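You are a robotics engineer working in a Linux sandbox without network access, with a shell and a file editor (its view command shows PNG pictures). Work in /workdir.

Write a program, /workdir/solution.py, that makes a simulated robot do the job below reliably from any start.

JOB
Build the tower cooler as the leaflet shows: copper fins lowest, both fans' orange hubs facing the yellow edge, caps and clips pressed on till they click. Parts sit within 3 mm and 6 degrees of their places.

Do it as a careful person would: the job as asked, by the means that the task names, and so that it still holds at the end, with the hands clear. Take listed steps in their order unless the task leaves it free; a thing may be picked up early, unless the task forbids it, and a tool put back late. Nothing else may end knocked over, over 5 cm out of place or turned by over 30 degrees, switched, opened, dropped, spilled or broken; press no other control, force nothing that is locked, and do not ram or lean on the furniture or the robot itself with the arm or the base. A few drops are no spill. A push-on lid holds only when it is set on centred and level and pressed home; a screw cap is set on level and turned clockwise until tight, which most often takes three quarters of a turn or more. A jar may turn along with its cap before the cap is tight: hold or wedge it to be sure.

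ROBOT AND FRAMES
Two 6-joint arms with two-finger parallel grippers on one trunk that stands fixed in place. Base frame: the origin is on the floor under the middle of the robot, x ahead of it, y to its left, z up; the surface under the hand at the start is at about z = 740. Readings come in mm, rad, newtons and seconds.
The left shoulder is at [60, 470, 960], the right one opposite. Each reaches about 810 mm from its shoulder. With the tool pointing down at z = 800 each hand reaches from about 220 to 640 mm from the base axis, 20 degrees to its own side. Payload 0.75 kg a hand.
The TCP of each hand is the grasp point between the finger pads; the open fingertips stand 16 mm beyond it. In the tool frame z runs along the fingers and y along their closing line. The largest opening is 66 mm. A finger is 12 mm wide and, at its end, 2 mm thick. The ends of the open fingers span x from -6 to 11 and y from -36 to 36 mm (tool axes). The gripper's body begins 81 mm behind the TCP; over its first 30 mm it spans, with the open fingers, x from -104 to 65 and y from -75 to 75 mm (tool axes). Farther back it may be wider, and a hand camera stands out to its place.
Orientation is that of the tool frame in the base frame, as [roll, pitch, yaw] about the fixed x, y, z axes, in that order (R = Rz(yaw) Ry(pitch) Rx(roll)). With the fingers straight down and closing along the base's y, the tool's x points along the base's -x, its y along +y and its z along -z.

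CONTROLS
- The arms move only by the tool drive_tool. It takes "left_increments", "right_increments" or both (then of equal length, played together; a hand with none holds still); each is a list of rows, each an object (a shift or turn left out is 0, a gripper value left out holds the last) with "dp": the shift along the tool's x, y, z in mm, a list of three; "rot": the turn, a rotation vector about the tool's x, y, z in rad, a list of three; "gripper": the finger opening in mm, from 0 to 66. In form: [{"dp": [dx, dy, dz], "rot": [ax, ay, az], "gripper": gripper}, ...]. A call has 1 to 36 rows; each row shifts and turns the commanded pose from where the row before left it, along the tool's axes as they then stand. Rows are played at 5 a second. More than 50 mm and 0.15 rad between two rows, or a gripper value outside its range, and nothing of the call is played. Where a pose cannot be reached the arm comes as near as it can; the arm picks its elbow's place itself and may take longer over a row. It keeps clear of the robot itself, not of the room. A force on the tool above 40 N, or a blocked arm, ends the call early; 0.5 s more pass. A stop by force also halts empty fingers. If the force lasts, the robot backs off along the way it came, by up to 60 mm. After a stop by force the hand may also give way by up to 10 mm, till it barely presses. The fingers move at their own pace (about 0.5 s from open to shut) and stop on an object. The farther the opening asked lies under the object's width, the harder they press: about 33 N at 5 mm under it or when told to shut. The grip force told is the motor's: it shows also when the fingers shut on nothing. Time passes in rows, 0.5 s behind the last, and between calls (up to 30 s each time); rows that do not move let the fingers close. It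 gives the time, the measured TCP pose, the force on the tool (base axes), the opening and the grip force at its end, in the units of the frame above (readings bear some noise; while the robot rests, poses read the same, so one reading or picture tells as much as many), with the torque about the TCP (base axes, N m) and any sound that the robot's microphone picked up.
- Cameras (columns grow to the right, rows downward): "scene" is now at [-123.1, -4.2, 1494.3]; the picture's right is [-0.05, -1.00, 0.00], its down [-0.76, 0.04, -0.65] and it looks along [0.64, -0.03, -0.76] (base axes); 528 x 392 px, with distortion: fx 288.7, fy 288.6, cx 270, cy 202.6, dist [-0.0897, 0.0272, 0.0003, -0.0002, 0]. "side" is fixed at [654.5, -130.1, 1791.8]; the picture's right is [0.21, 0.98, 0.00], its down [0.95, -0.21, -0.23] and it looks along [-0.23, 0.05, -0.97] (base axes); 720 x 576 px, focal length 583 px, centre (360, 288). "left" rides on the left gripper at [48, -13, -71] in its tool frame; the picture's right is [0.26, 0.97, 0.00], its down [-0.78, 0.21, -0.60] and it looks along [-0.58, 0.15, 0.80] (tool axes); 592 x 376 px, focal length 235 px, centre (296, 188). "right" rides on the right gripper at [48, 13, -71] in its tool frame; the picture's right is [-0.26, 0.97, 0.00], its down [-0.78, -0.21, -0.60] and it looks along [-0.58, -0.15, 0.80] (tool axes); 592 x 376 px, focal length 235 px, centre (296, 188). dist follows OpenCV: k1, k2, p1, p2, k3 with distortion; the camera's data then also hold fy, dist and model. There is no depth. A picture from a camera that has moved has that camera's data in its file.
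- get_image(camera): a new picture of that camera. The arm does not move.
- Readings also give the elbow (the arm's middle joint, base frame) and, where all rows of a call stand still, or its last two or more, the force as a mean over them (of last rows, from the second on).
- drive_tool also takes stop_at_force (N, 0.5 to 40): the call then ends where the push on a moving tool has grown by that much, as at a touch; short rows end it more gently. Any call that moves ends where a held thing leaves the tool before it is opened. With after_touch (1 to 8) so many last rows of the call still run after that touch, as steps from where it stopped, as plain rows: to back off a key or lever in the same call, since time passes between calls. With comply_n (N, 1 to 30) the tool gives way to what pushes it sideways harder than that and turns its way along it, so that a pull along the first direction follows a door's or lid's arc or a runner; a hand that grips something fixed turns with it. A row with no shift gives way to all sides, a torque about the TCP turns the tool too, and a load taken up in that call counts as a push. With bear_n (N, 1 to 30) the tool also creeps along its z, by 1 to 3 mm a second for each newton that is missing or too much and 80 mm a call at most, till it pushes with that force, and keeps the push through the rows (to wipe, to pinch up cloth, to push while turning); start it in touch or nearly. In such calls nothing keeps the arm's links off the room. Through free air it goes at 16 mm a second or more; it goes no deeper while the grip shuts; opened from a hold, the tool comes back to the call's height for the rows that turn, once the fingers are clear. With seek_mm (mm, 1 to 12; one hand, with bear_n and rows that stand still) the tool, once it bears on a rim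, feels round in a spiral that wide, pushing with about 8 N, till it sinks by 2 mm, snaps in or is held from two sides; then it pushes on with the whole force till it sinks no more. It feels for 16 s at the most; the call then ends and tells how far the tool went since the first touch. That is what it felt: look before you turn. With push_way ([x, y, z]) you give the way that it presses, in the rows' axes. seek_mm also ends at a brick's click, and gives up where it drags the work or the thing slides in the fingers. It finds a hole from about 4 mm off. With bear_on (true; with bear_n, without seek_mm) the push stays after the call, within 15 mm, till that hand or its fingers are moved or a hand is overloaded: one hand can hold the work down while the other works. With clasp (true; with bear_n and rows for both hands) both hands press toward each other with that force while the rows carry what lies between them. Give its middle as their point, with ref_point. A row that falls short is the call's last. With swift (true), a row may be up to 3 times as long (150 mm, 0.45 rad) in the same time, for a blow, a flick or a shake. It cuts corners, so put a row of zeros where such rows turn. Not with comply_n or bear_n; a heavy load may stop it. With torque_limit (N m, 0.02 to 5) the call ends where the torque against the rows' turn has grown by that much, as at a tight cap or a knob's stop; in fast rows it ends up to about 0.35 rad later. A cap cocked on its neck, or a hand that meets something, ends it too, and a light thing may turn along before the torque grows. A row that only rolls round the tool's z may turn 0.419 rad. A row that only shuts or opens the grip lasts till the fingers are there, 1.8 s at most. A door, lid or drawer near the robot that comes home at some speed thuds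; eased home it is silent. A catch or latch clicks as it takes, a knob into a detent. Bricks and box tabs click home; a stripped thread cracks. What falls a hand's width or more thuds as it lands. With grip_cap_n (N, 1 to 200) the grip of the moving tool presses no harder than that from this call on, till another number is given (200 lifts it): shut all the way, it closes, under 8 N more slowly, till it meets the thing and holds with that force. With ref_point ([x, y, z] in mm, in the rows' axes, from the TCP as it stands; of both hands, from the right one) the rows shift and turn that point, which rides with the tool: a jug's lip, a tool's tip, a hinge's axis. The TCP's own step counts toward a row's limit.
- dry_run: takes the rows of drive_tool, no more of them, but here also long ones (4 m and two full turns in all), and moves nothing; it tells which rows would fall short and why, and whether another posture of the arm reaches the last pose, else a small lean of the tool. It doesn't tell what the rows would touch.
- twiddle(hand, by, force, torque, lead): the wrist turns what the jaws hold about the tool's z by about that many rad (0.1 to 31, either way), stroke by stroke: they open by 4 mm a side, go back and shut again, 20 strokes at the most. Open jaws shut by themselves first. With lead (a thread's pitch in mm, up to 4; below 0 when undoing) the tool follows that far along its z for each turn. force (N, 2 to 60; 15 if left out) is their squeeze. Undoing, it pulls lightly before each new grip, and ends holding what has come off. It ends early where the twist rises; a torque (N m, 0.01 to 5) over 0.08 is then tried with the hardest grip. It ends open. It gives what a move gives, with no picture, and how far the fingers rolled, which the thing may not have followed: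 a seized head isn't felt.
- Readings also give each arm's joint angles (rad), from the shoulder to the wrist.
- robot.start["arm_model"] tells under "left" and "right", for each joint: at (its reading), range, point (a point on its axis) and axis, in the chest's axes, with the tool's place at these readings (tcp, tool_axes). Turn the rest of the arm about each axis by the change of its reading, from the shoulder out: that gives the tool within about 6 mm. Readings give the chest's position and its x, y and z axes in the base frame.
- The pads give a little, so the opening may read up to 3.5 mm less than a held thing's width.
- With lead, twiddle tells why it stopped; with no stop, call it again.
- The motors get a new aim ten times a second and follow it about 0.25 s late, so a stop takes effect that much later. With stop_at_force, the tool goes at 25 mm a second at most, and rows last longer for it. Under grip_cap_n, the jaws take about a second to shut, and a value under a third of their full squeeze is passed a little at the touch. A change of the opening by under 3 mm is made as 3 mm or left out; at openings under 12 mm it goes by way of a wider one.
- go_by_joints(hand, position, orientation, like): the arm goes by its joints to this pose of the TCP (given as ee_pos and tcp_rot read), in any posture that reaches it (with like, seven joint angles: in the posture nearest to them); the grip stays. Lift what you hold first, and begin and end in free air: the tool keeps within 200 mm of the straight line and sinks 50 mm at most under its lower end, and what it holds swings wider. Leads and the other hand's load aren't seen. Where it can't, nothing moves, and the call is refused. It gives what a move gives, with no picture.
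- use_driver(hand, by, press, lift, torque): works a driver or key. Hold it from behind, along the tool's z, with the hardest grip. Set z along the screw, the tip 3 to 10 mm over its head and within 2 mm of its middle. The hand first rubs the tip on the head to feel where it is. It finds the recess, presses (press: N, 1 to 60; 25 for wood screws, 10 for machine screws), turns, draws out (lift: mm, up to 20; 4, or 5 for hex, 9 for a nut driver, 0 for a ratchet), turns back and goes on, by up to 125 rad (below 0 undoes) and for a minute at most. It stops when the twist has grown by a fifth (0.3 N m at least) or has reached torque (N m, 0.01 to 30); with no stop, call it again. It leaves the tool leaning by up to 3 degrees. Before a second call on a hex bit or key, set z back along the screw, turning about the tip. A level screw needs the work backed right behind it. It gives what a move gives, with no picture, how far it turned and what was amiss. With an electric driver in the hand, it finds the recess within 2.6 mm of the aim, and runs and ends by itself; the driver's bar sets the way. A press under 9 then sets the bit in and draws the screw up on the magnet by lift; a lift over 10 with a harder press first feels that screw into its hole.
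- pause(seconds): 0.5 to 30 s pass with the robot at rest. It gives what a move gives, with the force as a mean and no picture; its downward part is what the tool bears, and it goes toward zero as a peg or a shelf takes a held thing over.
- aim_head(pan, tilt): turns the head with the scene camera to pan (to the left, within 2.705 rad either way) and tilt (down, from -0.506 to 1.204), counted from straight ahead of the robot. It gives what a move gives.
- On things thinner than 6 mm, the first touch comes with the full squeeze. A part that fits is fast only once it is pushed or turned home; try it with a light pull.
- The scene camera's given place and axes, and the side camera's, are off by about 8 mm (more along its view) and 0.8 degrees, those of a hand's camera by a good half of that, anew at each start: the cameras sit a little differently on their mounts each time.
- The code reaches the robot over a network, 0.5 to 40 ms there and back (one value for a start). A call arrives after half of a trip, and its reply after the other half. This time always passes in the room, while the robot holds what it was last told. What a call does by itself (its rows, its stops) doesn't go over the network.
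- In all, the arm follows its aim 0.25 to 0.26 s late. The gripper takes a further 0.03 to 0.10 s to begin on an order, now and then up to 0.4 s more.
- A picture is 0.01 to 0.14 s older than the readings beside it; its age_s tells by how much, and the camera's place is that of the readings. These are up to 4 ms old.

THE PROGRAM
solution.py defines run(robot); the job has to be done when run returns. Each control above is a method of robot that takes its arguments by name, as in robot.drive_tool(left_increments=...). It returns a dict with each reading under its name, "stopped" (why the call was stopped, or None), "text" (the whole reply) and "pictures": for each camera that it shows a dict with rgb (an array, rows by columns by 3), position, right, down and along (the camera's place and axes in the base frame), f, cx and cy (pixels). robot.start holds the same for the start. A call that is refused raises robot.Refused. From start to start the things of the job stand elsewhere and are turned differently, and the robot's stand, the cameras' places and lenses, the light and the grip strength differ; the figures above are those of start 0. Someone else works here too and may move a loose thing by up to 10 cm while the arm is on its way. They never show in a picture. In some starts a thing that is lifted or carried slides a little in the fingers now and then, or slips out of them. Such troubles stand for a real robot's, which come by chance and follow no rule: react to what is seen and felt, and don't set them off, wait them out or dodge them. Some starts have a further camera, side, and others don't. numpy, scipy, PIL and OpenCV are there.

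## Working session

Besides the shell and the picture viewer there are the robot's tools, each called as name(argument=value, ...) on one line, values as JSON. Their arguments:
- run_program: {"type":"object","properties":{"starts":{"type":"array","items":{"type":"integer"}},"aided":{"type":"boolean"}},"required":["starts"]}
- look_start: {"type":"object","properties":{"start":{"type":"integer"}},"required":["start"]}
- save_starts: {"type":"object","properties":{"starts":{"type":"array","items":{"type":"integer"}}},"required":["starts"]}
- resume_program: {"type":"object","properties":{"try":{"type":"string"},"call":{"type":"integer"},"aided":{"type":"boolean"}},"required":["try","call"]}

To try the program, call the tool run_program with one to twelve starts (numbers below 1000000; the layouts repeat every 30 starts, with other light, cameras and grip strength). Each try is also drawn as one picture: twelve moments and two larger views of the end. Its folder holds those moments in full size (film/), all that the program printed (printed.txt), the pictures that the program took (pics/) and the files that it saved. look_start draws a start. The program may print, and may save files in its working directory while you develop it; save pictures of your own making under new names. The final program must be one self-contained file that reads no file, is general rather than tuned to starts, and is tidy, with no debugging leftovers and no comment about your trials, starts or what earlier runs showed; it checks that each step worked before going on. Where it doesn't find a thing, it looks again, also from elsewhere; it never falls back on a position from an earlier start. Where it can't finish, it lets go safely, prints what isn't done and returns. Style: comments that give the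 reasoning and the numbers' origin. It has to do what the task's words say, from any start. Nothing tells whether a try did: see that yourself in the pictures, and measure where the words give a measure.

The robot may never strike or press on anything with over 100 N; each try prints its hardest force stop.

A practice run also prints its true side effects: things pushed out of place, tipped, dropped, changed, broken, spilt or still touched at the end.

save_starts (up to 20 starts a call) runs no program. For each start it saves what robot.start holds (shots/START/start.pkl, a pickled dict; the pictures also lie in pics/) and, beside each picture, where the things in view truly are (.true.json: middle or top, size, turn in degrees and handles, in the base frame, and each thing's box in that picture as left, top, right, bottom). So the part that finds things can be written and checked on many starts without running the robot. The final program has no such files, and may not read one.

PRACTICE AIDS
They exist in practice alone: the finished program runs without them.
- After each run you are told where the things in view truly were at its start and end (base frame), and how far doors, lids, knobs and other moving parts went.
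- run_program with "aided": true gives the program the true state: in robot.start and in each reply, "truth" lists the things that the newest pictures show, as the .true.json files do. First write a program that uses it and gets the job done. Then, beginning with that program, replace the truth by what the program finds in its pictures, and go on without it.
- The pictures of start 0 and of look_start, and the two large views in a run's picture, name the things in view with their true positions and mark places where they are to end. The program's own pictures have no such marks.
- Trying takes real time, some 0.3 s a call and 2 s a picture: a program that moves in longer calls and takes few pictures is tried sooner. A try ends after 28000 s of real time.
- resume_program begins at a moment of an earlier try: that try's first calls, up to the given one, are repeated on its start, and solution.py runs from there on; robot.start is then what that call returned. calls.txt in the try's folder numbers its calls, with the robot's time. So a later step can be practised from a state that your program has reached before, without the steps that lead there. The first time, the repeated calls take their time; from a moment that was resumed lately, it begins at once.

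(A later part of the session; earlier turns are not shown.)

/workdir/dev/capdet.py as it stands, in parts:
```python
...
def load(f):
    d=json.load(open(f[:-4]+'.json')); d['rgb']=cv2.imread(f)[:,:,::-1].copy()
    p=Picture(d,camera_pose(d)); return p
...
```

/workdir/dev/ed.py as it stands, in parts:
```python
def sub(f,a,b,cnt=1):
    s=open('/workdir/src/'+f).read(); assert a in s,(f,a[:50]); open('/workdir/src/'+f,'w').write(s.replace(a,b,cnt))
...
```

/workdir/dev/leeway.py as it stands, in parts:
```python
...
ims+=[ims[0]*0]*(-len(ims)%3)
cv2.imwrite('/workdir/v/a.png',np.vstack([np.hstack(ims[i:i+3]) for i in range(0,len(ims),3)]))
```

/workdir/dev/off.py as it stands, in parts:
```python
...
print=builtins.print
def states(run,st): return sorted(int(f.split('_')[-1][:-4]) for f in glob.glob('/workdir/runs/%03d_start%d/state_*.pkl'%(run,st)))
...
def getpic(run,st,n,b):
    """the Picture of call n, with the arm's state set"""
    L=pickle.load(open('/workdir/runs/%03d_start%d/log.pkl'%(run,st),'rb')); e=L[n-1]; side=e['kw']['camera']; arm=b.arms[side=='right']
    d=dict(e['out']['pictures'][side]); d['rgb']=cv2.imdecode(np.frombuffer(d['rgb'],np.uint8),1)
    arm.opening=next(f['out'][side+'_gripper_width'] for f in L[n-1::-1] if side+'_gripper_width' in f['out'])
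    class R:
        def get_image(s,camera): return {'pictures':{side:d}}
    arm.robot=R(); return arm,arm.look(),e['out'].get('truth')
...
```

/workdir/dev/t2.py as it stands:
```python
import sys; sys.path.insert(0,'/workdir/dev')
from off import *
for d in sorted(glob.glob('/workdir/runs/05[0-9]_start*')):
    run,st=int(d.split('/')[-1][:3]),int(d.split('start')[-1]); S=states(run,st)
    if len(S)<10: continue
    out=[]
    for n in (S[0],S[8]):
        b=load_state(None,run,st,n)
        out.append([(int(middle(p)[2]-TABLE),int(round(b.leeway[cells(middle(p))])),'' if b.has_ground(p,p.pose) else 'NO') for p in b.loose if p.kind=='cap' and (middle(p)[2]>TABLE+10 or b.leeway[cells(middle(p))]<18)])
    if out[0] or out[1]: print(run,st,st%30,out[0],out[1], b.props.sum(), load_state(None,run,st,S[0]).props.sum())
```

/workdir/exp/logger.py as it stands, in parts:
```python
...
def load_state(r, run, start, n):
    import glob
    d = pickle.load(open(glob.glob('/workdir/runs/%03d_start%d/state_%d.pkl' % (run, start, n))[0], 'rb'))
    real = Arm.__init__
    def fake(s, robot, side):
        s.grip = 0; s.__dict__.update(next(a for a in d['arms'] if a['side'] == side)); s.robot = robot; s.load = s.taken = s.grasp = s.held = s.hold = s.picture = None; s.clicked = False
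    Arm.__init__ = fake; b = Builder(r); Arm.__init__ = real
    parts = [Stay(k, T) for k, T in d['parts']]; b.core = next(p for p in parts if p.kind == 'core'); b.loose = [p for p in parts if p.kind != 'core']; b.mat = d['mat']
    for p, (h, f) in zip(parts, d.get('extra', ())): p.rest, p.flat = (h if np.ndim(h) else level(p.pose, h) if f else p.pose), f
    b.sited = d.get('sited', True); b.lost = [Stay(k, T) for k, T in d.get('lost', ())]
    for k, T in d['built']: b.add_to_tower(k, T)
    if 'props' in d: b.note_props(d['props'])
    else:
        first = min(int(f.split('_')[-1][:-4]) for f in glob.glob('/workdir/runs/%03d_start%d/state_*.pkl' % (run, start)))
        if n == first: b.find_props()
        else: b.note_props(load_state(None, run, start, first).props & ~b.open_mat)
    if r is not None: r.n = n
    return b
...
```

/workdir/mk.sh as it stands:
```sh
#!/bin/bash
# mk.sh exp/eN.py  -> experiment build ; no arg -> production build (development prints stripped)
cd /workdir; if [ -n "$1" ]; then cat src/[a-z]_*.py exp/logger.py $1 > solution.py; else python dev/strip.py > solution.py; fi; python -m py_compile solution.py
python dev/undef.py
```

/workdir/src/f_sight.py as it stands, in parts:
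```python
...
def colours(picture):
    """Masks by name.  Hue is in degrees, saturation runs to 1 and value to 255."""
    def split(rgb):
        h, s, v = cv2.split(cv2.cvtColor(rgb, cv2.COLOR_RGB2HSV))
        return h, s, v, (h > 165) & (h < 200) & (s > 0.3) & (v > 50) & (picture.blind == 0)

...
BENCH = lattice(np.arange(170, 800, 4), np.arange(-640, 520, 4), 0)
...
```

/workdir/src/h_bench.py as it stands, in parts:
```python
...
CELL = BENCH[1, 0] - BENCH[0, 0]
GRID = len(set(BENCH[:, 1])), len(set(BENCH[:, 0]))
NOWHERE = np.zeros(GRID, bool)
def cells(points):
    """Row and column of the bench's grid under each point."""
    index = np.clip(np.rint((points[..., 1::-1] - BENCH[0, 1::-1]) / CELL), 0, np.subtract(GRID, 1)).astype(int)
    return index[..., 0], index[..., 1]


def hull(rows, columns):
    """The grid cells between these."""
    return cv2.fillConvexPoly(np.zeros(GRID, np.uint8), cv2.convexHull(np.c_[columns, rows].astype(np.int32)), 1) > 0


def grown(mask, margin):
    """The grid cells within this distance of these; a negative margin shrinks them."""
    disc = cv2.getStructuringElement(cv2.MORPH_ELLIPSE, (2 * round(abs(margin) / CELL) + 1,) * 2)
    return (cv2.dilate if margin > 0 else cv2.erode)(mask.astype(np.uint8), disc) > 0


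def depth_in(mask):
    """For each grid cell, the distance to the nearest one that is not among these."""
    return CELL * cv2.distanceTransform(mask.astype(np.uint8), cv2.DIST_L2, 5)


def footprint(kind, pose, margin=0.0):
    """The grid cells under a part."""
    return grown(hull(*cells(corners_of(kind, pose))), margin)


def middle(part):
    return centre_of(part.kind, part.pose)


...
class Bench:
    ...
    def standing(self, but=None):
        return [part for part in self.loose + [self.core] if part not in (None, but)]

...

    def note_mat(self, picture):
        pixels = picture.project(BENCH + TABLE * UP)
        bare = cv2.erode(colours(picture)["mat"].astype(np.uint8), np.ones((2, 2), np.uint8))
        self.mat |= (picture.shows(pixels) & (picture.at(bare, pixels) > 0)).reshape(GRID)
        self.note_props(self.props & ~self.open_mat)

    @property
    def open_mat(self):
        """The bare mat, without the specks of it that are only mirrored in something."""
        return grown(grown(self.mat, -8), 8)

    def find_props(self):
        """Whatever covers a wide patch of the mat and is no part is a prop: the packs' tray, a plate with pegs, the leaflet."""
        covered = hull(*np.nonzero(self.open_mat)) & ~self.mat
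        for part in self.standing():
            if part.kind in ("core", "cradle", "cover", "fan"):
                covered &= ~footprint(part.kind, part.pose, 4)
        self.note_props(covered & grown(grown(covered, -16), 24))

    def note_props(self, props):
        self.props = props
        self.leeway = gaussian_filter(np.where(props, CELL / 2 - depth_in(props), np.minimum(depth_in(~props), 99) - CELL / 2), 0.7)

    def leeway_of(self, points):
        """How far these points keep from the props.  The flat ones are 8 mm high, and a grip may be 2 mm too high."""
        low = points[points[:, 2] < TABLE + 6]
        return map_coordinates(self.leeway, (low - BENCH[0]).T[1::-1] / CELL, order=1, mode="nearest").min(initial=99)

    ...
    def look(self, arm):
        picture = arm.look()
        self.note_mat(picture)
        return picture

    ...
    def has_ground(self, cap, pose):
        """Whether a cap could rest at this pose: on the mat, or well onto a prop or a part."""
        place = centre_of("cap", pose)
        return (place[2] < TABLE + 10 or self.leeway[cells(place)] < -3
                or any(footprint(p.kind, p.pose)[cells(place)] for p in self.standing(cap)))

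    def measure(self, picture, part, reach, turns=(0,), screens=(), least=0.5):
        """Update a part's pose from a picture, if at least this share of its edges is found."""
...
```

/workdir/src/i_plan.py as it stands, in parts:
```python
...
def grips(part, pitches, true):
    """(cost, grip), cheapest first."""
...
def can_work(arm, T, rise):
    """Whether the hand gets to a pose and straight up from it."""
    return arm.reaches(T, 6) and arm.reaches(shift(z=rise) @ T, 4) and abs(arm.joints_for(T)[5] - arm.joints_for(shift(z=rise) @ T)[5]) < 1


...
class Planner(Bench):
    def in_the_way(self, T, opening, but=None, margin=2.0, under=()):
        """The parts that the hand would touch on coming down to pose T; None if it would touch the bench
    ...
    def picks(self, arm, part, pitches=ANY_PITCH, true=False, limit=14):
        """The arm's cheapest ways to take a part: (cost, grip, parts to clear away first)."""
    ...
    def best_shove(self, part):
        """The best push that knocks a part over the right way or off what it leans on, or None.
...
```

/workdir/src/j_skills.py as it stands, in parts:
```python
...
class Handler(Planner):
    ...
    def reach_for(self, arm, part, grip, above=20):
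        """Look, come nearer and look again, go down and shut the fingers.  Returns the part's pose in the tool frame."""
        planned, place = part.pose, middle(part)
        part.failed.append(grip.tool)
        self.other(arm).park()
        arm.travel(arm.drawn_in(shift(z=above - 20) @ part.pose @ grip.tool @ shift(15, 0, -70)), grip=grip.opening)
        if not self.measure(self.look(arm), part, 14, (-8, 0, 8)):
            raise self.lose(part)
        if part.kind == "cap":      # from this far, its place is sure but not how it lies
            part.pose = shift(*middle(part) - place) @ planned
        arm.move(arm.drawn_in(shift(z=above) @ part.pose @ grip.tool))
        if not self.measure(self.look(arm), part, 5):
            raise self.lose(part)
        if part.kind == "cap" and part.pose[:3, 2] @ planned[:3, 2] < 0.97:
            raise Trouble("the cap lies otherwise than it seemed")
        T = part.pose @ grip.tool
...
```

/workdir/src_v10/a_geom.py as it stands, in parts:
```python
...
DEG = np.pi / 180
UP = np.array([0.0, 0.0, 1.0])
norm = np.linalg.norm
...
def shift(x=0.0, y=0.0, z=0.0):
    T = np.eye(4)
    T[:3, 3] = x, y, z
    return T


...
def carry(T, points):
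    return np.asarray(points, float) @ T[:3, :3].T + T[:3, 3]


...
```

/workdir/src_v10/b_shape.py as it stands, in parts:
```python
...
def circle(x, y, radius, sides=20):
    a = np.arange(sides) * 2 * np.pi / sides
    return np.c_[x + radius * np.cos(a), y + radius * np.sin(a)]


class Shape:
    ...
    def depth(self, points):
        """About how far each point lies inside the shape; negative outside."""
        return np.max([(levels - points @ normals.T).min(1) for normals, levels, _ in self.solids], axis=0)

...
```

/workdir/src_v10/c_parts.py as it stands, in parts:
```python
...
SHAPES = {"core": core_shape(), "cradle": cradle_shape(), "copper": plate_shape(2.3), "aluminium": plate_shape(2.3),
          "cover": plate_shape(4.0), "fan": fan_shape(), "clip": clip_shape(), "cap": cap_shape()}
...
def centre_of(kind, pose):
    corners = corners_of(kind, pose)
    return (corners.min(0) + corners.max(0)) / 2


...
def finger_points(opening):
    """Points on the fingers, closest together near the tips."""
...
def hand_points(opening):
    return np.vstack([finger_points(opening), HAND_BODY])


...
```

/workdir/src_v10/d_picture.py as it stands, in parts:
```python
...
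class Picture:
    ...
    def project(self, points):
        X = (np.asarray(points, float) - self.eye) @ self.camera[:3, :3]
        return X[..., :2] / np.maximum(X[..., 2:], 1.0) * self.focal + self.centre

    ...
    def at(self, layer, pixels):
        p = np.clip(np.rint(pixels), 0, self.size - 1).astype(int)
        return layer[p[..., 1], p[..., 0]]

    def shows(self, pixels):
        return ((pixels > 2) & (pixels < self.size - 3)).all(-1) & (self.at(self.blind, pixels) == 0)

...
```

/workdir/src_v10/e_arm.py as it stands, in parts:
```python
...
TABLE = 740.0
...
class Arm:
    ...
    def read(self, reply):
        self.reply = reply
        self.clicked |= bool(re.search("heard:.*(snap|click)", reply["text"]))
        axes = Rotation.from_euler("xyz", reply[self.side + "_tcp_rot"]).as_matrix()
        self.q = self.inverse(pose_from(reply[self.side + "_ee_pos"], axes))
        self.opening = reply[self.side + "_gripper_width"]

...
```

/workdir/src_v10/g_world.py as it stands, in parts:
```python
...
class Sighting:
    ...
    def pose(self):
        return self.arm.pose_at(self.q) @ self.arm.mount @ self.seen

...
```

```bash
cd /workdir && cat > dev/leeway2.py <<'E'
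import sys; sys.path.insert(0,'/workdir/dev')
from off import *
ims=[]
for a in sys.argv[1:]:
    run,st,k=map(int,a.split(':')); b=load_state(None,run,st,states(run,st)[k])
    im=np.dstack([b.mat*90,b.mat*130,b.mat*60]).astype(np.uint8)
    im[b.leeway<0]=(0,0,200)
    for p in b.standing():
        f=footprint(p.kind,p.pose); im[f]=(im[f]*0.5+np.array((255,255,255) if p.kind!='core' else (0,140,255))*0.5)
    im=im.transpose(1,0,2)[::-1,::-1][:, 10:280]
    im=cv2.resize(im,None,fx=1.6,fy=1.6,interpolation=cv2.INTER_NEAREST); cv2.putText(im,a,(2,14),0,0.5,(0,255,255),1); ims.append(im)
ims+=[ims[0]*0]*(-len(ims)%3)
cv2.imwrite('/workdir/v/a.png',np.vstack([np.hstack(ims[i:i+3]) for i in range(0,len(ims),3)]))
E
python dev/leeway2.py 59:202:0 59:202:1 59:202:8 53:52:0 53:52:1 53:52:8 59:208:0 59:208:10 59:208:-1 59:204:0 59:204:8 59:204:-1; grep -n "def colours" -A22 src/f_sight.py src/c_parts.py | cut -c1-200 | head -30
```

```text
src/f_sight.py:8:def colours(picture):
src/f_sight.py-9-    """Masks by name.  Hue is in degrees, saturation runs to 1 and value to 255."""
src/f_sight.py-10-    def split(rgb):
src/f_sight.py-11-        h, s, v = cv2.split(cv2.cvtColor(rgb, cv2.COLOR_RGB2HSV))
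src/f_sight.py-12-        return h, s, v, (h > 165) & (h < 200) & (s > 0.3) & (v > 50) & (picture.blind == 0)
src/f_sight.py-13-
src/f_sight.py-14-    rgb = picture.image
src/f_sight.py-15-    mat = split(rgb)[3]
src/f_sight.py-16-    if mat.sum() > 1500:
src/f_sight.py-17-        rgb = (rgb * MAT / np.median(rgb[mat], axis=0)).astype(np.float32)
src/f_sight.py-18-    h, s, v, mat = split(rgb)
src/f_sight.py-19-    warmth = (rgb[..., 0] - rgb[..., 2]) / (v + 1)
src/f_sight.py-20-    copper = (h >= 11) & (h < 34) & (s > 0.38) & (v > 45)
src/f_sight.py-21-    dark = (v < 55) | ((v < 110) & (s < 0.3))
src/f_sight.py-22-    return {"mat": mat, "copper": copper, "dark": dark, "frame": dark | copper,
src/f_sight.py-23-            "red": ((h > 340) | (h < 11)) & (s > 0.35) & (v > 45),
src/f_sight.py-24-            "yellow": (h > 38) & (h < 75) & (s > 0.42) & (v > 110),
src/f_sight.py-25-            "blue": (h > 208) & (h < 245) & (s > 0.42) & (v > 55),
src/f_sight.py-26-            "pale": (v > 125) & (s < 0.25) & (warmth < 0.1)}
src/f_sight.py-27-
src/f_sight.py-28-
src/f_sight.py-29-def ring(x, y, z):
src/f_sight.py-30-    points = lattice(np.linspace(-x, x, 6), np.linspace(-y, y, 5), z)
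```

View /workdir/v/a.png

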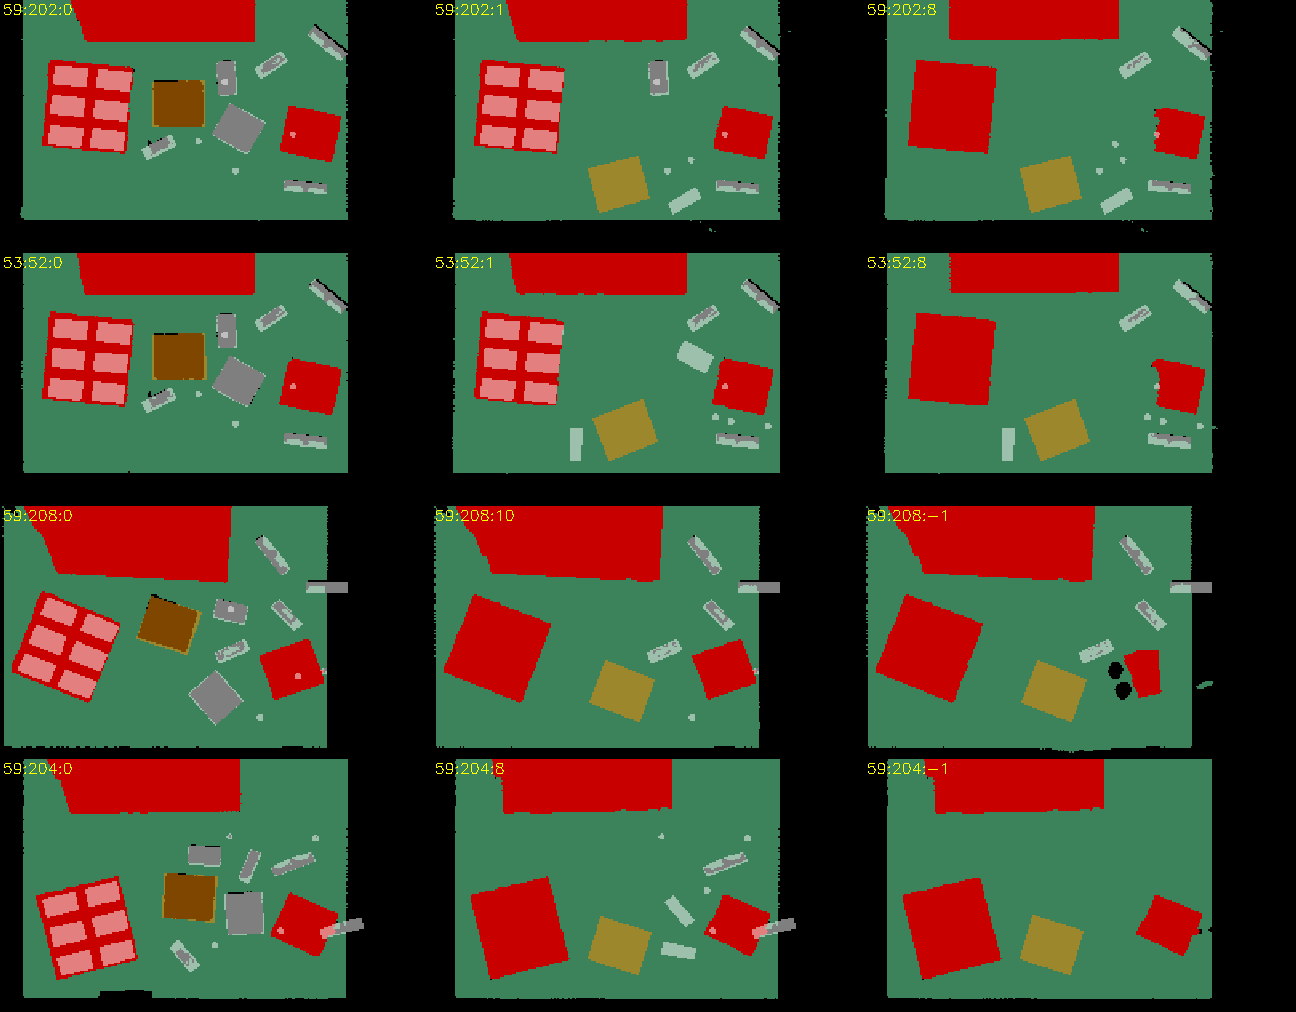

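```bash
cd /workdir && cat > dev/t3.py <<'E'
import sys; sys.path.insert(0,'/workdir/dev')
from off import *
import functools
run,st=int(sys.argv[1]),int(sys.argv[2]); S=states(run,st); b=load_state(None,run,st,S[0])
L=pickle.load(open('/workdir/runs/%03d_start%d/log.pkl'%(run,st),'rb'))
real=pickle.load; pickle.load=lambda f: L if 'log.pkl' in f.name else real(f)
core=b.leeway<-8; ims=[]
for e in L:
    if e['n']>S[0] and e['name']=='get_image' and e['kw']['camera']!='scene':
        arm=b.arms[e['kw']['camera']=='right']
        arm.read(next(f['out'] for f in L[e['n']-1::-1] if 'left_gripper_width' in f['out']))
        arm,pic,_=getpic(run,st,e['n'],b); old=b.mat.copy(); b.note_mat(pic); new=(b.mat&~old&core&(BENCH[:,0]<620).reshape(GRID))
        if new.sum()>3:
            print(e['n'],new.sum(),arm.opening); im=pic.rgb[:,:,::-1].copy()
            for p in pic.project(BENCH[new.ravel()]+TABLE*UP): cv2.circle(im,(int(p[0]),int(p[1])),1,(0,0,255),-1)
            ims.append(im)
if ims: ims=ims[:4]; ims+=[ims[0]*0]*(len(ims)%2); cv2.imwrite('/workdir/v/a.png',np.vstack([np.hstack(ims[i:i+2]) for i in range(0,len(ims),2)]))
E
python dev/t3.py 59 202 2>&1 | tail -12 | cut -c1-200
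```

```text
408 15 58.0
444 7 59.0
501 14 58.0
551 39 58.0
553 15 58.0
560 8 42.8
```

View /workdir/v/a.png

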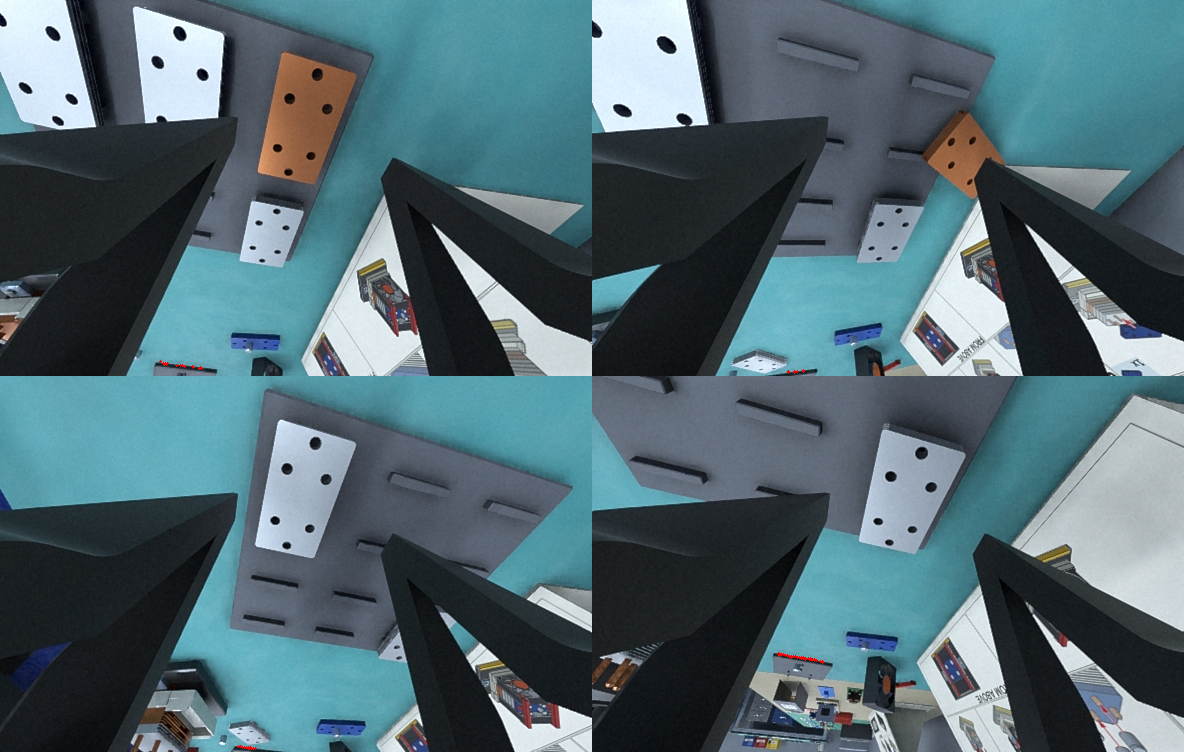

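```bash
cd /workdir && cat > /tmp/e.py <<'E'
exec(open('/workdir/dev/ed.py').read())
sub('h_bench.py','''    def note_mat(self, picture):
        pixels = picture.project(BENCH + TABLE * UP)
        bare = cv2.erode(colours(picture)["mat"].astype(np.uint8), np.ones((2, 2), np.uint8))
        self.mat |= (picture.shows(pixels) & (picture.at(bare, pixels) > 0)).reshape(GRID)
''','''    def note_mat(self, picture):
        """Where a picture shows bare mat, but not so far off and so aslant that a pixel spans over 5 mm of it."""
        pixels, sights = picture.project(BENCH + TABLE * UP), picture.eye - BENCH - TABLE * UP
        sharp = norm(sights, axis=1) ** 2 < 5 * picture.focal * sights[:, 2]
        bare = cv2.erode(colours(picture)["mat"].astype(np.uint8), np.ones((2, 2), np.uint8))
        self.mat |= (sharp & picture.shows(pixels) & (picture.at(bare, pixels) > 0)).reshape(GRID)
''')
E
python /tmp/e.py; cat > dev/t4.py <<'E'
import sys; sys.path.insert(0,'/workdir/dev')
from off import *
ims=[]; real=pickle.load
for a in sys.argv[1:]:
    pickle.load=real
    run,st=map(int,a.split(':')); S=states(run,st); b=load_state(None,run,st,S[0])
    L=pickle.load(open('/workdir/runs/%03d_start%d/log.pkl'%(run,st),'rb'))
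    pickle.load=lambda f: L if 'log.pkl' in f.name else real(f)
    old=b.mat.copy(); b.mat[:]=False; b.props=NOWHERE; done=False
    def draw(t):
        im=np.dstack([b.mat*90,b.mat*130,b.mat*60]).astype(np.uint8); im[old&~b.mat]=(255,0,255)
        im[b.leeway<0]=(0,0,200)
        im=im.transpose(1,0,2)[::-1,::-1][:, 10:280]
        im=cv2.resize(im,None,fx=1.2,fy=1.2,interpolation=cv2.INTER_NEAREST); cv2.putText(im,a+t,(2,14),0,0.5,(0,255,255),1); ims.append(im)
    for e in L:
        if e['n']>14 and e['name']=='get_image' and e['kw']['camera']!='scene':
            if e['n']>S[0] and not done: b.find_props(); done=True; draw(' survey')
            arm=b.arms[e['kw']['camera']=='right']
            arm.read(next(f['out'] for f in L[e['n']-1::-1] if 'left_gripper_width' in f['out']))
            arm,pic,_=getpic(run,st,e['n'],b); b.note_mat(pic)
    draw(' end')
ims+=[ims[0]*0]*(-len(ims)%4)
cv2.imwrite('/workdir/v/a.png',np.vstack([np.hstack(ims[i:i+4]) for i in range(0,len(ims),4)]))
E
python dev/t4.py 59:202 59:208 59:204 59:180 59:182 59:186 59:198 59:207 2>&1 | tail -12 | cut -c1-200
```

```text
(no output)
```

View /workdir/v/a.png

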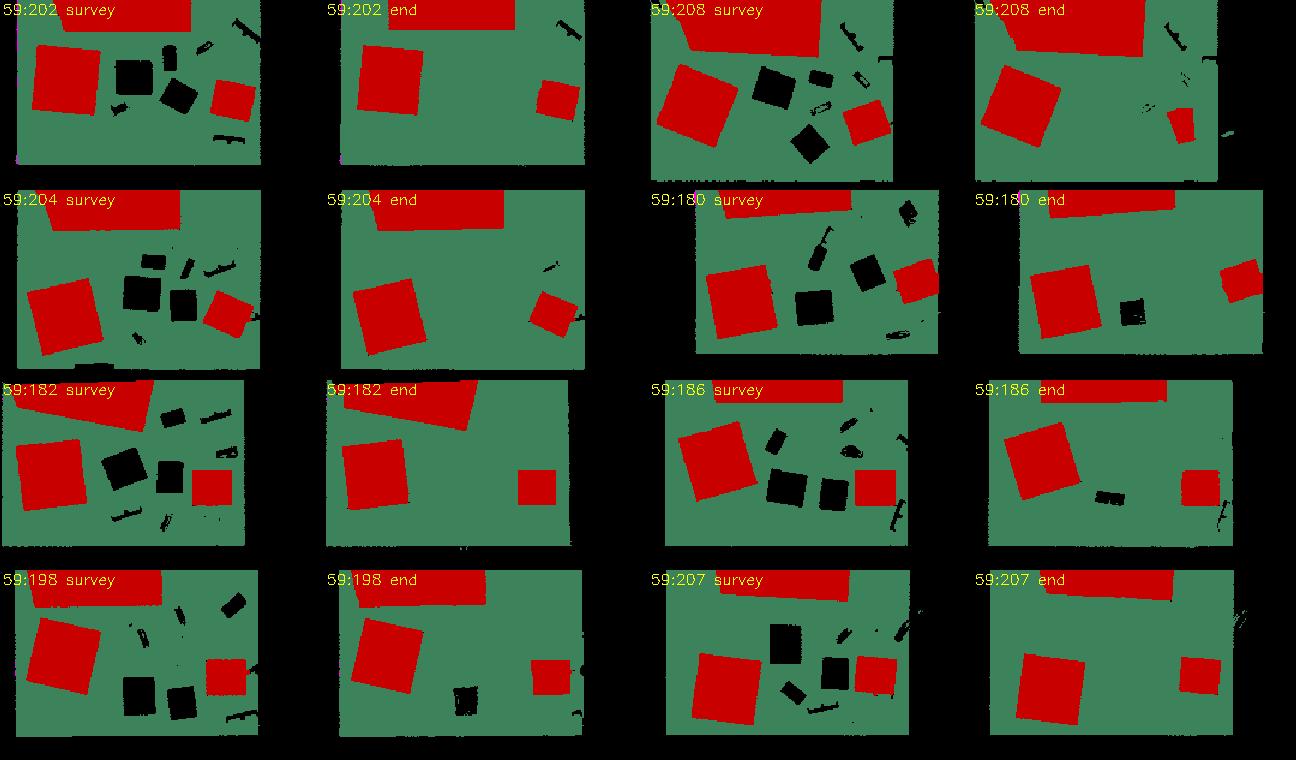

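```bash
cd /workdir && cat > dev/t5.py <<'E'
import sys; sys.path.insert(0,'/workdir/dev')
from off import *
np.set_printoptions(precision=1,suppress=True)
run,st=59,208; b=load_state(None,run,st,496)
L=pickle.load(open('/workdir/runs/%03d_start%d/log.pkl'%(run,st),'rb')); real=pickle.load
pickle.load=lambda f: L if 'log.pkl' in f.name else real(f)
cap=next(p for p in b.loose if p.kind=='cap'); print(middle(cap))
def show():
    print(' pose',middle(cap),cap.pose[:3,2],'leeway',b.leeway[cells(middle(cap))])
for n,reach in ((498,14),(500,5),(503,14),(505,5),(519,14),(521,5)):
    arm=b.arms[1]; arm.read(next(f['out'] for f in L[n-1::-1] if 'left_gripper_width' in f['out']))
    arm,pic,_=getpic(run,st,n,b); b.note_mat(pic); planned,place=cap.pose,middle(cap)
    print(n,b.measure(pic,cap,reach))
    if reach==14: cap.pose=shift(*middle(cap)-place)@planned
    show()
    if n in(500,505,521):
        for cost,grip,bl in b.picks(arm,cap)[:5]:
            T=cap.pose@grip.tool; print('   ',round(cost),grip.hold.frame[:3,3],grip.hold.width,round(grip.pitch/DEG),'leeway %.1f'%b.leeway_of(carry(T,finger_points(grip.opening))))
w=b.best_shove(cap); print(w and (middle(cap),w.grip[0][:3,3],w.grip[1][:3,3]))
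E
python dev/t5.py 2>&1 | tail -50 | cut -c1-200
```

```text
[ 388.2 -331.9  746.1]
   heights [0.77, 0.77, 0.54] 0
   measure cap 0.77 67 [ -1.9   5.9   6.   55.5  76.8 -55.3] 
498 True
 pose [ 388.  -331.7  746. ] [0. 0. 1.] leeway 1.540309345695345
   heights [0.81, 0.81, 0.44] 0
   measure cap 0.81 68 [ -1.6   5.8   6.1  55.   77.3 -54.5] 
500 True
 pose [ 388.2 -331.6  745.9] [ 0.4 -0.9 -0. ] leeway 1.540309345695345
    64 [4.8 0.  9.5] 12 0 leeway 3.9
    68 [4.8 0.  9.5] 12 0 leeway 3.4
    72 [4.8 0.  9.5] 12 8 leeway 4.1
    72 [4.8 0.  6. ] 12 0 leeway 1.4
    74 [4.8 0.  6. ] 12 8 leeway 2.2
   heights [0.48, 0.47, 0.56] 0
   measure cap 0.48 89 [ 0.1  2.8 -0.7  2.3 -0.4  0. ] 
503 False
 pose [ 388.2 -331.6  745.9] [ 0.4 -0.9 -0. ] leeway 1.540309345695345
   heights [0.54, 0.54, 0.53] 0
   measure cap 0.54 89 [ 0.1  0.2 -1.   0.2 -0.7 -0. ] 
505 True
 pose [ 387.9 -330.6  745.9] [ 0.3 -0.9  0. ] leeway 0.2312587785909711
    71 [4.8 0.  9.5] 12 0 leeway 3.1
    74 [4.8 0.  9.5] 12 0 leeway 2.6
    77 [4.8 0.  9.5] 12 8 leeway 3.4
    79 [4.8 0.  9.5] 12 -10 leeway 3.6
    80 [4.8 0.  6. ] 12 0 leeway 0.5
   heights [0.73, 0.73, 0.55] 0
   measure cap 0.73 64 [-0.   7.7 -0.2  0.6  0.4  0. ] 
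519 True
 pose [ 395.1 -327.7  745.9] [ 0.3 -0.9  0. ] leeway 2.3231738863360567
   heights [0.82, 0.82, 0.47] 0
   measure cap 0.82 64 [-0.1  0.3  0.3 -0.2  0.6  0. ] 
521 True
 pose [ 395.5 -327.8  745.9] [ 0.4 -0.9 -0. ] leeway 2.3231738863360567
    85 [4.8 0.  6. ] 12 0 leeway -0.2
    88 [4.8 0.  6. ] 12 0 leeway -0.6
    88 [4.8 0.  6. ] 12 8 leeway 0.5
    96 [4.8 0.  6. ] 12 -10 leeway 0.0
    98 [4.8 0.  6. ] 12 15 leeway 0.3
(array([ 395.5, -327.8,  745.9]), array([ 418.6, -314.7,  760.3]), array([ 372.9, -341.1,  760.3]))
```

```bash
cd /workdir && cat >> dev/t5.py <<'E'
for cost,grip in list(grips(cap,(0,),False)):
    T=cap.pose@grip.tool; P=carry(T,finger_points(grip.opening))
    print(round(cost),grip.hold.frame[:3,3],grip.hold.width,'leeway %.1f'%b.leeway_of(P),'low',(P[:,2]<TABLE+6).sum(),round(P[:,2].min()-TABLE,1),b.in_the_way(T,grip.opening,cap),SHAPES['cap'].depth(carry(grip.tool,hand_points(grip.opening))).max(),can_work(arm,T,25))
i,j=cells(middle(cap)); print(b.leeway[i-5:i+6,j-5:j+6]); print(b.mat[i-5:i+6,j-5:j+6]*1)
E
python dev/t5.py 2>&1 | tail -34 | cut -c1-200; grep -n "def finger_points" -A16 src/c_parts.py
```

```text
    98 [4.8 0.  6. ] 12 15 leeway 0.3
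(array([ 395.5, -327.8,  745.9]), array([ 418.6, -314.7,  760.3]), array([ 372.9, -341.1,  760.3]))
0 [4.8 0.  6. ] 12 leeway -0.2 low 48 1.1 [] -4.338387193137319 True
0 [4.8 0.  6. ] 12 leeway -0.6 low 48 1.1 [] -4.114187009286294 True
12 [4.8 0.  2.5] 12 leeway -3.6 low 48 1.1 None -2.4543683531748 True
12 [4.8 0.  2.5] 12 leeway -4.2 low 48 1.1 None -2.6679999999999975 True
12 [4.8 0.  9.5] 12 leeway -0.5 low 48 1.1 [] -3.166666666666665 True
12 [4.8 0.  9.5] 12 leeway -0.5 low 48 1.1 [] -3.166666666666666 True
20 [ 4.8 -3.   6. ] 12.3 leeway -8.2 low 48 1.0 None -3.849999999999998 True
20 [ 4.8 -3.   6. ] 12.3 leeway -8.3 low 48 1.0 None -3.849999999999998 False
20 [4.8 3.  6. ] 12.3 leeway -7.7 low 48 1.0 None -3.849999999999998 True
20 [4.8 3.  6. ] 12.3 leeway -7.9 low 48 1.0 None -3.849999999999998 False
[[ 17.4  16.   14.9  14.4  14.9  16.   18.1  20.6  23.4  26.2  29.2]
 [ 13.6  12.4  11.   10.4  11.   12.6  15.   17.8  20.6  23.6  26.7]
 [  9.8   9.    7.3   6.5   7.3   9.5  12.2  15.   18.1  21.2  24.1]
 [  6.1   5.9   4.1   2.9   4.2   6.7   9.5  12.6  15.9  18.8  21. ]
 [  2.4   3.1   1.9   0.2   1.5   4.1   7.3  10.7  13.7  15.8  17.6]
 [ -1.    0.7   0.4  -1.3  -0.6   2.3   5.6   8.5  10.7  12.4  13.8]
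 [ -3.9  -2.5  -2.5  -3.2  -1.9   1.    3.6   5.6   7.2   8.9  10. ]
 [ -7.2  -6.2  -6.1  -5.9  -4.   -1.4   0.9   2.3   3.9   5.4   6.2]
 [-11.  -10.2  -9.8  -8.9  -6.6  -4.1  -2.3  -1.    0.9   1.9   2.4]
 [-14.7 -14.2 -13.6 -12.   -9.5  -7.3  -5.7  -3.9  -2.4  -1.9  -0.9]
 [-18.4 -18.1 -17.1 -15.  -12.6 -10.8  -9.1  -7.3  -6.2  -5.4  -3.9]]
[[0 0 0 0 0 0 0 0 0 0 0]
 [0 0 0 0 0 0 0 0 0 0 0]
 [1 1 1 1 1 1 1 1 1 1 1]
 [1 1 1 1 1 1 1 1 1 1 1]
 [1 1 1 1 1 0 1 1 1 1 1]
 [1 1 1 1 0 1 1 1 1 1 1]
 [0 0 0 1 0 1 1 1 1 1 1]
 [0 0 0 0 0 1 1 1 1 1 1]
 [0 0 0 0 0 0 0 0 1 1 1]
 [0 0 0 0 0 0 0 0 0 0 0]
 [0 0 0 0 0 0 0 0 0 0 0]]
130:def finger_points(opening):
131-    """Points on the fingers, closest together near the tips."""
132-    up = np.array([0, 2, 4, 7, 10, 14, 19, 25, 33, 44, 55, 66, 80, 93])[:, None, None]
133-    x = np.interp(up, (0, 55, 64, 80, 93), (-1.4, -22, -22, -22, -22)), np.interp(up, (0, 50, 64, 80), (8.6, 19, 29, 29))
134-    y = np.interp(up, (0, 55), (0, 5.7)), np.interp(up, (0, 55, 64), (1.9, 25.8, 30))
135-    grid = np.broadcast_arrays(x[0] + (x[1] - x[0]) * np.linspace(0, 1, 4)[:, None],
136-                               opening / 2 + y[0] + (y[1] - y[0]) * np.array([0, 1]), TIP[2] - up)
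137-    points = np.stack(grid, -1).reshape(-1, 3)
138-    return np.vstack([points, points * (1, -1, 1)])
139-
140-
141-def hand_points(opening):
142-    return np.vstack([finger_points(opening), HAND_BODY])
143-
144-
145-def clears_rods(tool, opening):
146-    """Whether a hand with this pose on the core misses the rods, which could pass between its points."""
```

```bash
cd /workdir && cat > /tmp/e.py <<'E'
exec(open('/workdir/dev/ed.py').read())
sub('h_bench.py','''def depth_in(mask):''','''def broad(mask):
    """These grid cells, without the specks and spurs among them."""
    return grown(grown(mask, -8), 8)


def depth_in(mask):''')
sub('h_bench.py','''        self.note_props(self.props & ~self.open_mat)

    @property
    def open_mat(self):
        """The bare mat, without the specks of it that are only mirrored in something."""
        return grown(grown(self.mat, -8), 8)
''','''        self.note_props(self.props & ~broad(self.mat))      # specks of mat may be only mirrored in a cap
''')
sub('h_bench.py','''hull(*np.nonzero(self.open_mat))''','''hull(*np.nonzero(broad(self.mat)))''')
sub('h_bench.py','''        self.props = props
        self.leeway = gaussian_filter(np.where(props, CELL / 2 - depth_in(props), np.minimum(depth_in(~props), 99) - CELL / 2), 0.7)
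''','''        self.props = broad(props)
        inside, outside = depth_in(self.props), np.minimum(depth_in(~self.props), 99)
        self.leeway = gaussian_filter(np.where(self.props, CELL / 2 - inside, outside - CELL / 2), 0.7)
''')
sub('j_skills.py','''        if not self.measure(self.look(arm), part, 14, (-8, 0, 8)):
''','''        if not self.measure(self.look(arm), part, 14, (-8, 0, 8), least=0.35 if part.kind == "cap" else 0.5):
''')
E
python /tmp/e.py; sed -i 's/~b.open_mat/~broad(b.mat)/' exp/logger.py; sed -i 's/b.measure(pic,cap,reach)/b.measure(pic,cap,reach,least=0.35)/' dev/t5.py; python dev/t5.py 2>&1 | grep -v "^ \[\|heights" | tail -50 | cut -c1-200;  python dev/t2.py 2>&1 | cut -c1-200 | head -70
```

```text
[ 388.2 -331.9  746.1]
   measure cap 0.77 67 [ -1.9   5.9   6.   55.5  76.8 -55.3] 
498 True
 pose [ 388.  -331.7  746. ] [0. 0. 1.] leeway 7.261335132558424
   measure cap 0.81 68 [ -1.6   5.8   6.1  55.   77.3 -54.5] 
500 True
 pose [ 388.2 -331.6  745.9] [ 0.4 -0.9 -0. ] leeway 7.261335132558424
    57 [4.8 0.  9.5] 12 0 leeway 4.7
    62 [4.8 0.  9.5] 12 0 leeway 4.1
    63 [4.8 0.  9.5] 12 -30 leeway 8.8
    63 [4.8 0.  9.5] 12 8 leeway 5.1
    64 [4.8 0.  9.5] 12 -10 leeway 5.5
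   measure cap 0.48 89 [ 0.1  2.8 -0.7  2.3 -0.4  0. ] 
503 True
 pose [ 390.4 -330.   745.8] [ 0.4 -0.9 -0. ] leeway 7.261335132558424
   measure cap 0.54 89 [ 0.1 -2.4 -0.4  0.1 -0.8 -0. ] 
505 True
 pose [ 387.9 -330.6  745.9] [ 0.4 -0.9  0. ] leeway 6.176471861057326
    65 [4.8 0.  9.5] 12 0 leeway 3.8
    70 [4.8 0.  9.5] 12 0 leeway 3.1
    71 [4.8 0.  9.5] 12 -30 leeway 7.8
    71 [4.8 0.  9.5] 12 8 leeway 4.2
    71 [4.8 0.  9.5] 12 -10 leeway 4.6
   measure cap 0.73 64 [-0.   7.7 -0.2  0.6  0.4  0. ] 
519 True
 pose [ 395.1 -327.7  745.9] [ 0.4 -0.9  0. ] leeway 5.669595986546707
   measure cap 0.81 64 [-0.1  0.3  0.3  0.   0.6  0. ] 
521 True
 pose [ 395.5 -327.8  745.9] [ 0.4 -0.9 -0. ] leeway 5.669595986546707
    67 [4.8 0.  9.5] 12 0 leeway 3.5
    72 [4.8 0.  9.5] 12 0 leeway 2.9
    72 [4.8 0.  9.5] 12 -30 leeway 7.7
    73 [4.8 0.  9.5] 12 8 leeway 3.9
    73 [4.8 0.  9.5] 12 35 leeway 7.8
(array([ 395.5, -327.8,  745.9]), array([ 418.6, -314.7,  760.4]), array([ 372.8, -341.1,  760.4]))
0 [4.8 0.  6. ] 12 leeway 0.8 low 48 1.1 [] -4.338387193137319 True
0 [4.8 0.  6. ] 12 leeway 0.2 low 48 1.1 [] -4.114187009286294 True
12 [4.8 0.  2.5] 12 leeway -2.8 low 48 1.1 [] -2.4543683531748 True
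12 [4.8 0.  2.5] 12 leeway -3.4 low 48 1.1 None -2.6679999999999975 True
12 [4.8 0.  9.5] 12 leeway 3.5 low 48 1.1 [] -3.166666666666665 True
12 [4.8 0.  9.5] 12 leeway 2.9 low 48 1.1 [] -3.166666666666666 True
20 [ 4.8 -3.   6. ] 12.3 leeway -6.9 low 48 1.0 None -3.849999999999998 True
20 [ 4.8 -3.   6. ] 12.3 leeway -6.9 low 48 1.0 None -3.849999999999998 False
20 [4.8 3.  6. ] 12.3 leeway -6.4 low 48 1.0 None -3.849999999999998 True
20 [4.8 3.  6. ] 12.3 leeway -6.5 low 48 1.0 None -3.849999999999998 False
[[ 18.2  18.8  19.8  21.2  22.6  23.6  24.8  26.6  28.4  30.1  32. ]
[[0 0 0 0 0 0 0 0 0 0 0]
51 0 0 [(14, -12, '')] [(14, -12, '')] 5778 5962
51 3 3 [(14, 97, '')] [] 6298 6568
51 7 7 [(14, -29, '')] [(14, -28, '')] 5664 5795
52 30 0 [(14, -10, '')] [(14, -10, '')] 5752 5901
52 41 11 [(14, 90, '')] [] 6205 6651
52 43 13 [(14, -26, '')] [(14, -26, '')] 7330 7708
52 46 16 [(14, -14, '')] [(14, -12, '')] 7078 7279
52 48 18 [(14, 97, '')] [] 6303 6684
52 49 19 [(14, -6, '')] [(14, -6, '')] 7298 7432
53 52 22 [(14, -23, ''), (14, 96, '')] [(14, 4, 'NO')] 6113 6708
53 54 24 [(14, -18, '')] [(14, -16, '')] 7183 7619
53 55 25 [(14, -38, '')] [(14, -38, '')] 6194 6536
53 57 27 [(6, 10, '')] [(6, 10, '')] 6129 6342
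53 58 28 [(14, 72, ''), (6, 7, ''), (14, -35, '')] [(6, 7, ''), (14, -35, '')] 8828 9048
53 59 29 [(14, 97, ''), (14, 97, '')] [] 7263 7616
58 147 27 [(6, 10, '')] [(6, 10, '')] 6048 6280
58 150 0 [(14, -10, '')] [(14, -10, '')] 5714 5929
58 177 27 [(6, 10, '')] [(6, 14, '')] 6107 6326
58 178 28 [(14, 73, ''), (6, 6, ''), (14, -35, '')] [(6, 6, ''), (14, -35, '')] 8790 8946
59 147 27 [(6, 10, '')] [(6, 14, '')] 5974 6293
59 178 28 [(14, 72, ''), (6, 6, ''), (14, -35, '')] [(6, 6, ''), (14, -35, '')] 8753 8927
59 180 0 [(14, -10, '')] [(14, -10, '')] 5565 5891
59 198 18 [(14, 97, '')] [] 6761 7118
59 202 22 [(14, -22, ''), (14, 97, '')] [(14, -3, '')] 6129 6696
59 204 24 [(14, -19, '')] [(14, -14, '')] 7177 7607
59 207 27 [(6, 10, '')] [(6, 10, '')] 6069 6297
59 208 28 [(14, 73, ''), (6, 6, ''), (14, -36, '')] [(6, 6, ''), (14, -36, '')] 8854 9086
```

```bash
cd /workdir && cat > /tmp/e.py <<'E'
exec(open('/workdir/dev/ed.py').read())
sub('h_bench.py','''        """Whether a cap could rest at this pose: on the mat, or well onto a prop or a part."""
        place = centre_of("cap", pose)
        return (place[2] < TABLE + 10 or self.leeway[cells(place)] < -3
                or any(footprint(p.kind, p.pose)[cells(place)] for p in self.standing(cap)))
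''','''        """Whether a cap could rest at this pose: on the mat, on a part, or on something else that covers the mat there."""
        place = centre_of("cap", pose)
        return (place[2] < TABLE + 10 or any(footprint(p.kind, p.pose)[cells(place)] for p in self.standing(cap))
                or not grown(broad(self.mat), CELL)[cells(place)])
''')
E
python /tmp/e.py; python dev/t5.py 2>&1 | grep -v "^ \[\|heights" | head -24 | cut -c1-200;  python dev/t2.py 2>&1 | grep NO | cut -c1-200 | head -70; ./mk.sh exp/full.py
```

```text
[ 388.2 -331.9  746.1]
   measure cap 0.77 67 [ -1.9   5.9   6.   55.5  76.8 -55.3] 
498 True
 pose [ 388.  -331.7  746. ] [0. 0. 1.] leeway 7.261335132558424
   measure cap 0.81 68 [ -1.6   5.8   6.1  55.   77.3 -54.5] 
500 True
 pose [ 388.2 -331.6  745.9] [ 0.4 -0.9 -0. ] leeway 7.261335132558424
    57 [4.8 0.  9.5] 12 0 leeway 4.7
    62 [4.8 0.  9.5] 12 0 leeway 4.1
    63 [4.8 0.  9.5] 12 -30 leeway 8.8
    63 [4.8 0.  9.5] 12 8 leeway 5.1
    64 [4.8 0.  9.5] 12 -10 leeway 5.5
   measure cap 0.56 85 [-8.1  4.3 -3.2  4.4 -0.4  0. ] 
503 True
 pose [ 390.7 -327.3  754. ] [ 0.4 -0.9 -0. ] leeway 3.944043322212889
   measure cap 0.53 88 [ 0.   0.7 -0.5  1.6 -0.4  0. ] 
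505 True
 pose [ 391.  -326.6  754. ] [ 0.3 -0.9 -0. ] leeway 3.944043322212889
    3 [4.8 0.  6. ] 12 0 leeway 99.0
    3 [4.8 0.  6. ] 12 0 leeway 99.0
    12 [4.8 0.  6. ] 12 8 leeway 99.0
    12 [4.8 0.  6. ] 12 8 leeway 99.0
    15 [4.8 0.  2.5] 12 0 leeway 99.0
   measure cap 0.73 64 [ 8.   3.4  2.4 -1.   0.  -0. ] 
53 52 22 [(14, -23, ''), (14, 96, '')] [(14, 4, 'NO')] 6113 6708
```

```bash
cd /workdir && cat > /tmp/e.py <<'E'
exec(open('/workdir/dev/ed.py').read())
sub('h_bench.py','''        """Whether a cap could rest at this pose: on the mat, on a part, or on something else that covers the mat there."""
        place = centre_of("cap", pose)
        return (place[2] < TABLE + 10 or any(footprint(p.kind, p.pose)[cells(place)] for p in self.standing(cap))
                or not grown(broad(self.mat), CELL)[cells(place)])
''','''        """Whether a cap could rest at this pose: on the bench, well onto a prop, on a part, or on something beside the mat."""
        place = centre_of("cap", pose)
        grounds = [self.leeway < -3, *(footprint(p.kind, p.pose) for p in self.standing(cap)), ~grown(self.mat, 12)]
        return place[2] < TABLE + 10 or any(ground[cells(place)] for ground in grounds)
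''')
E
python /tmp/e.py; python dev/t5.py 2>&1 | grep -v "^ \[\|heights" | head -24 | grep pose | cut -c1-200; sed -i 's/05\[0-9\]_start/0[45][0-9]_start/' dev/t2.py; python dev/t2.py 2>&1 | awk '{print}' | cut -c1-200 | sort -k3,3n | awk '!s[$3]++ || /NO/' | head -70; ./mk.sh exp/full.py
```

```text
 pose [ 388.  -331.7  746. ] [0. 0. 1.] leeway 7.261335132558424
 pose [ 388.2 -331.6  745.9] [ 0.4 -0.9 -0. ] leeway 7.261335132558424
 pose [ 390.4 -330.   745.8] [ 0.4 -0.9 -0. ] leeway 7.261335132558424
 pose [ 387.9 -330.6  745.9] [ 0.4 -0.9  0. ] leeway 6.176471861057326
41 0 0 [(14, -12, '')] [(14, -12, '')] 5793 5960
41 3 3 [(14, 97, '')] [] 6279 6622
41 7 7 [(14, -30, '')] [(14, -29, '')] 5642 5792
42 11 11 [(14, 86, '')] [] 6362 6669
42 13 13 [(14, -26, '')] [(14, -26, '')] 7375 7622
42 16 16 [(14, -14, '')] [(14, -12, '')] 7126 7345
42 18 18 [(14, 97, '')] [] 6337 6848
42 19 19 [(14, -7, '')] [(14, -7, '')] 7279 7493
48 22 22 [(14, 97, ''), (14, -22, '')] [(14, -6, '')] 6238 6560
53 52 22 [(14, -23, ''), (14, 96, '')] [(14, 4, 'NO')] 6113 6708
48 24 24 [(14, -20, '')] [(14, -17, '')] 7435 7671
48 25 25 [(14, -41, '')] [(14, -38, '')] 6235 6612
48 27 27 [(6, 10, '')] [(6, 10, '')] 5927 6280
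53 58 28 [(14, 72, ''), (6, 7, ''), (14, -35, '')] [(6, 7, ''), (14, -35, '')] 8828 9048
48 29 29 [(14, 97, ''), (14, 97, '')] [] 7197 7595
```

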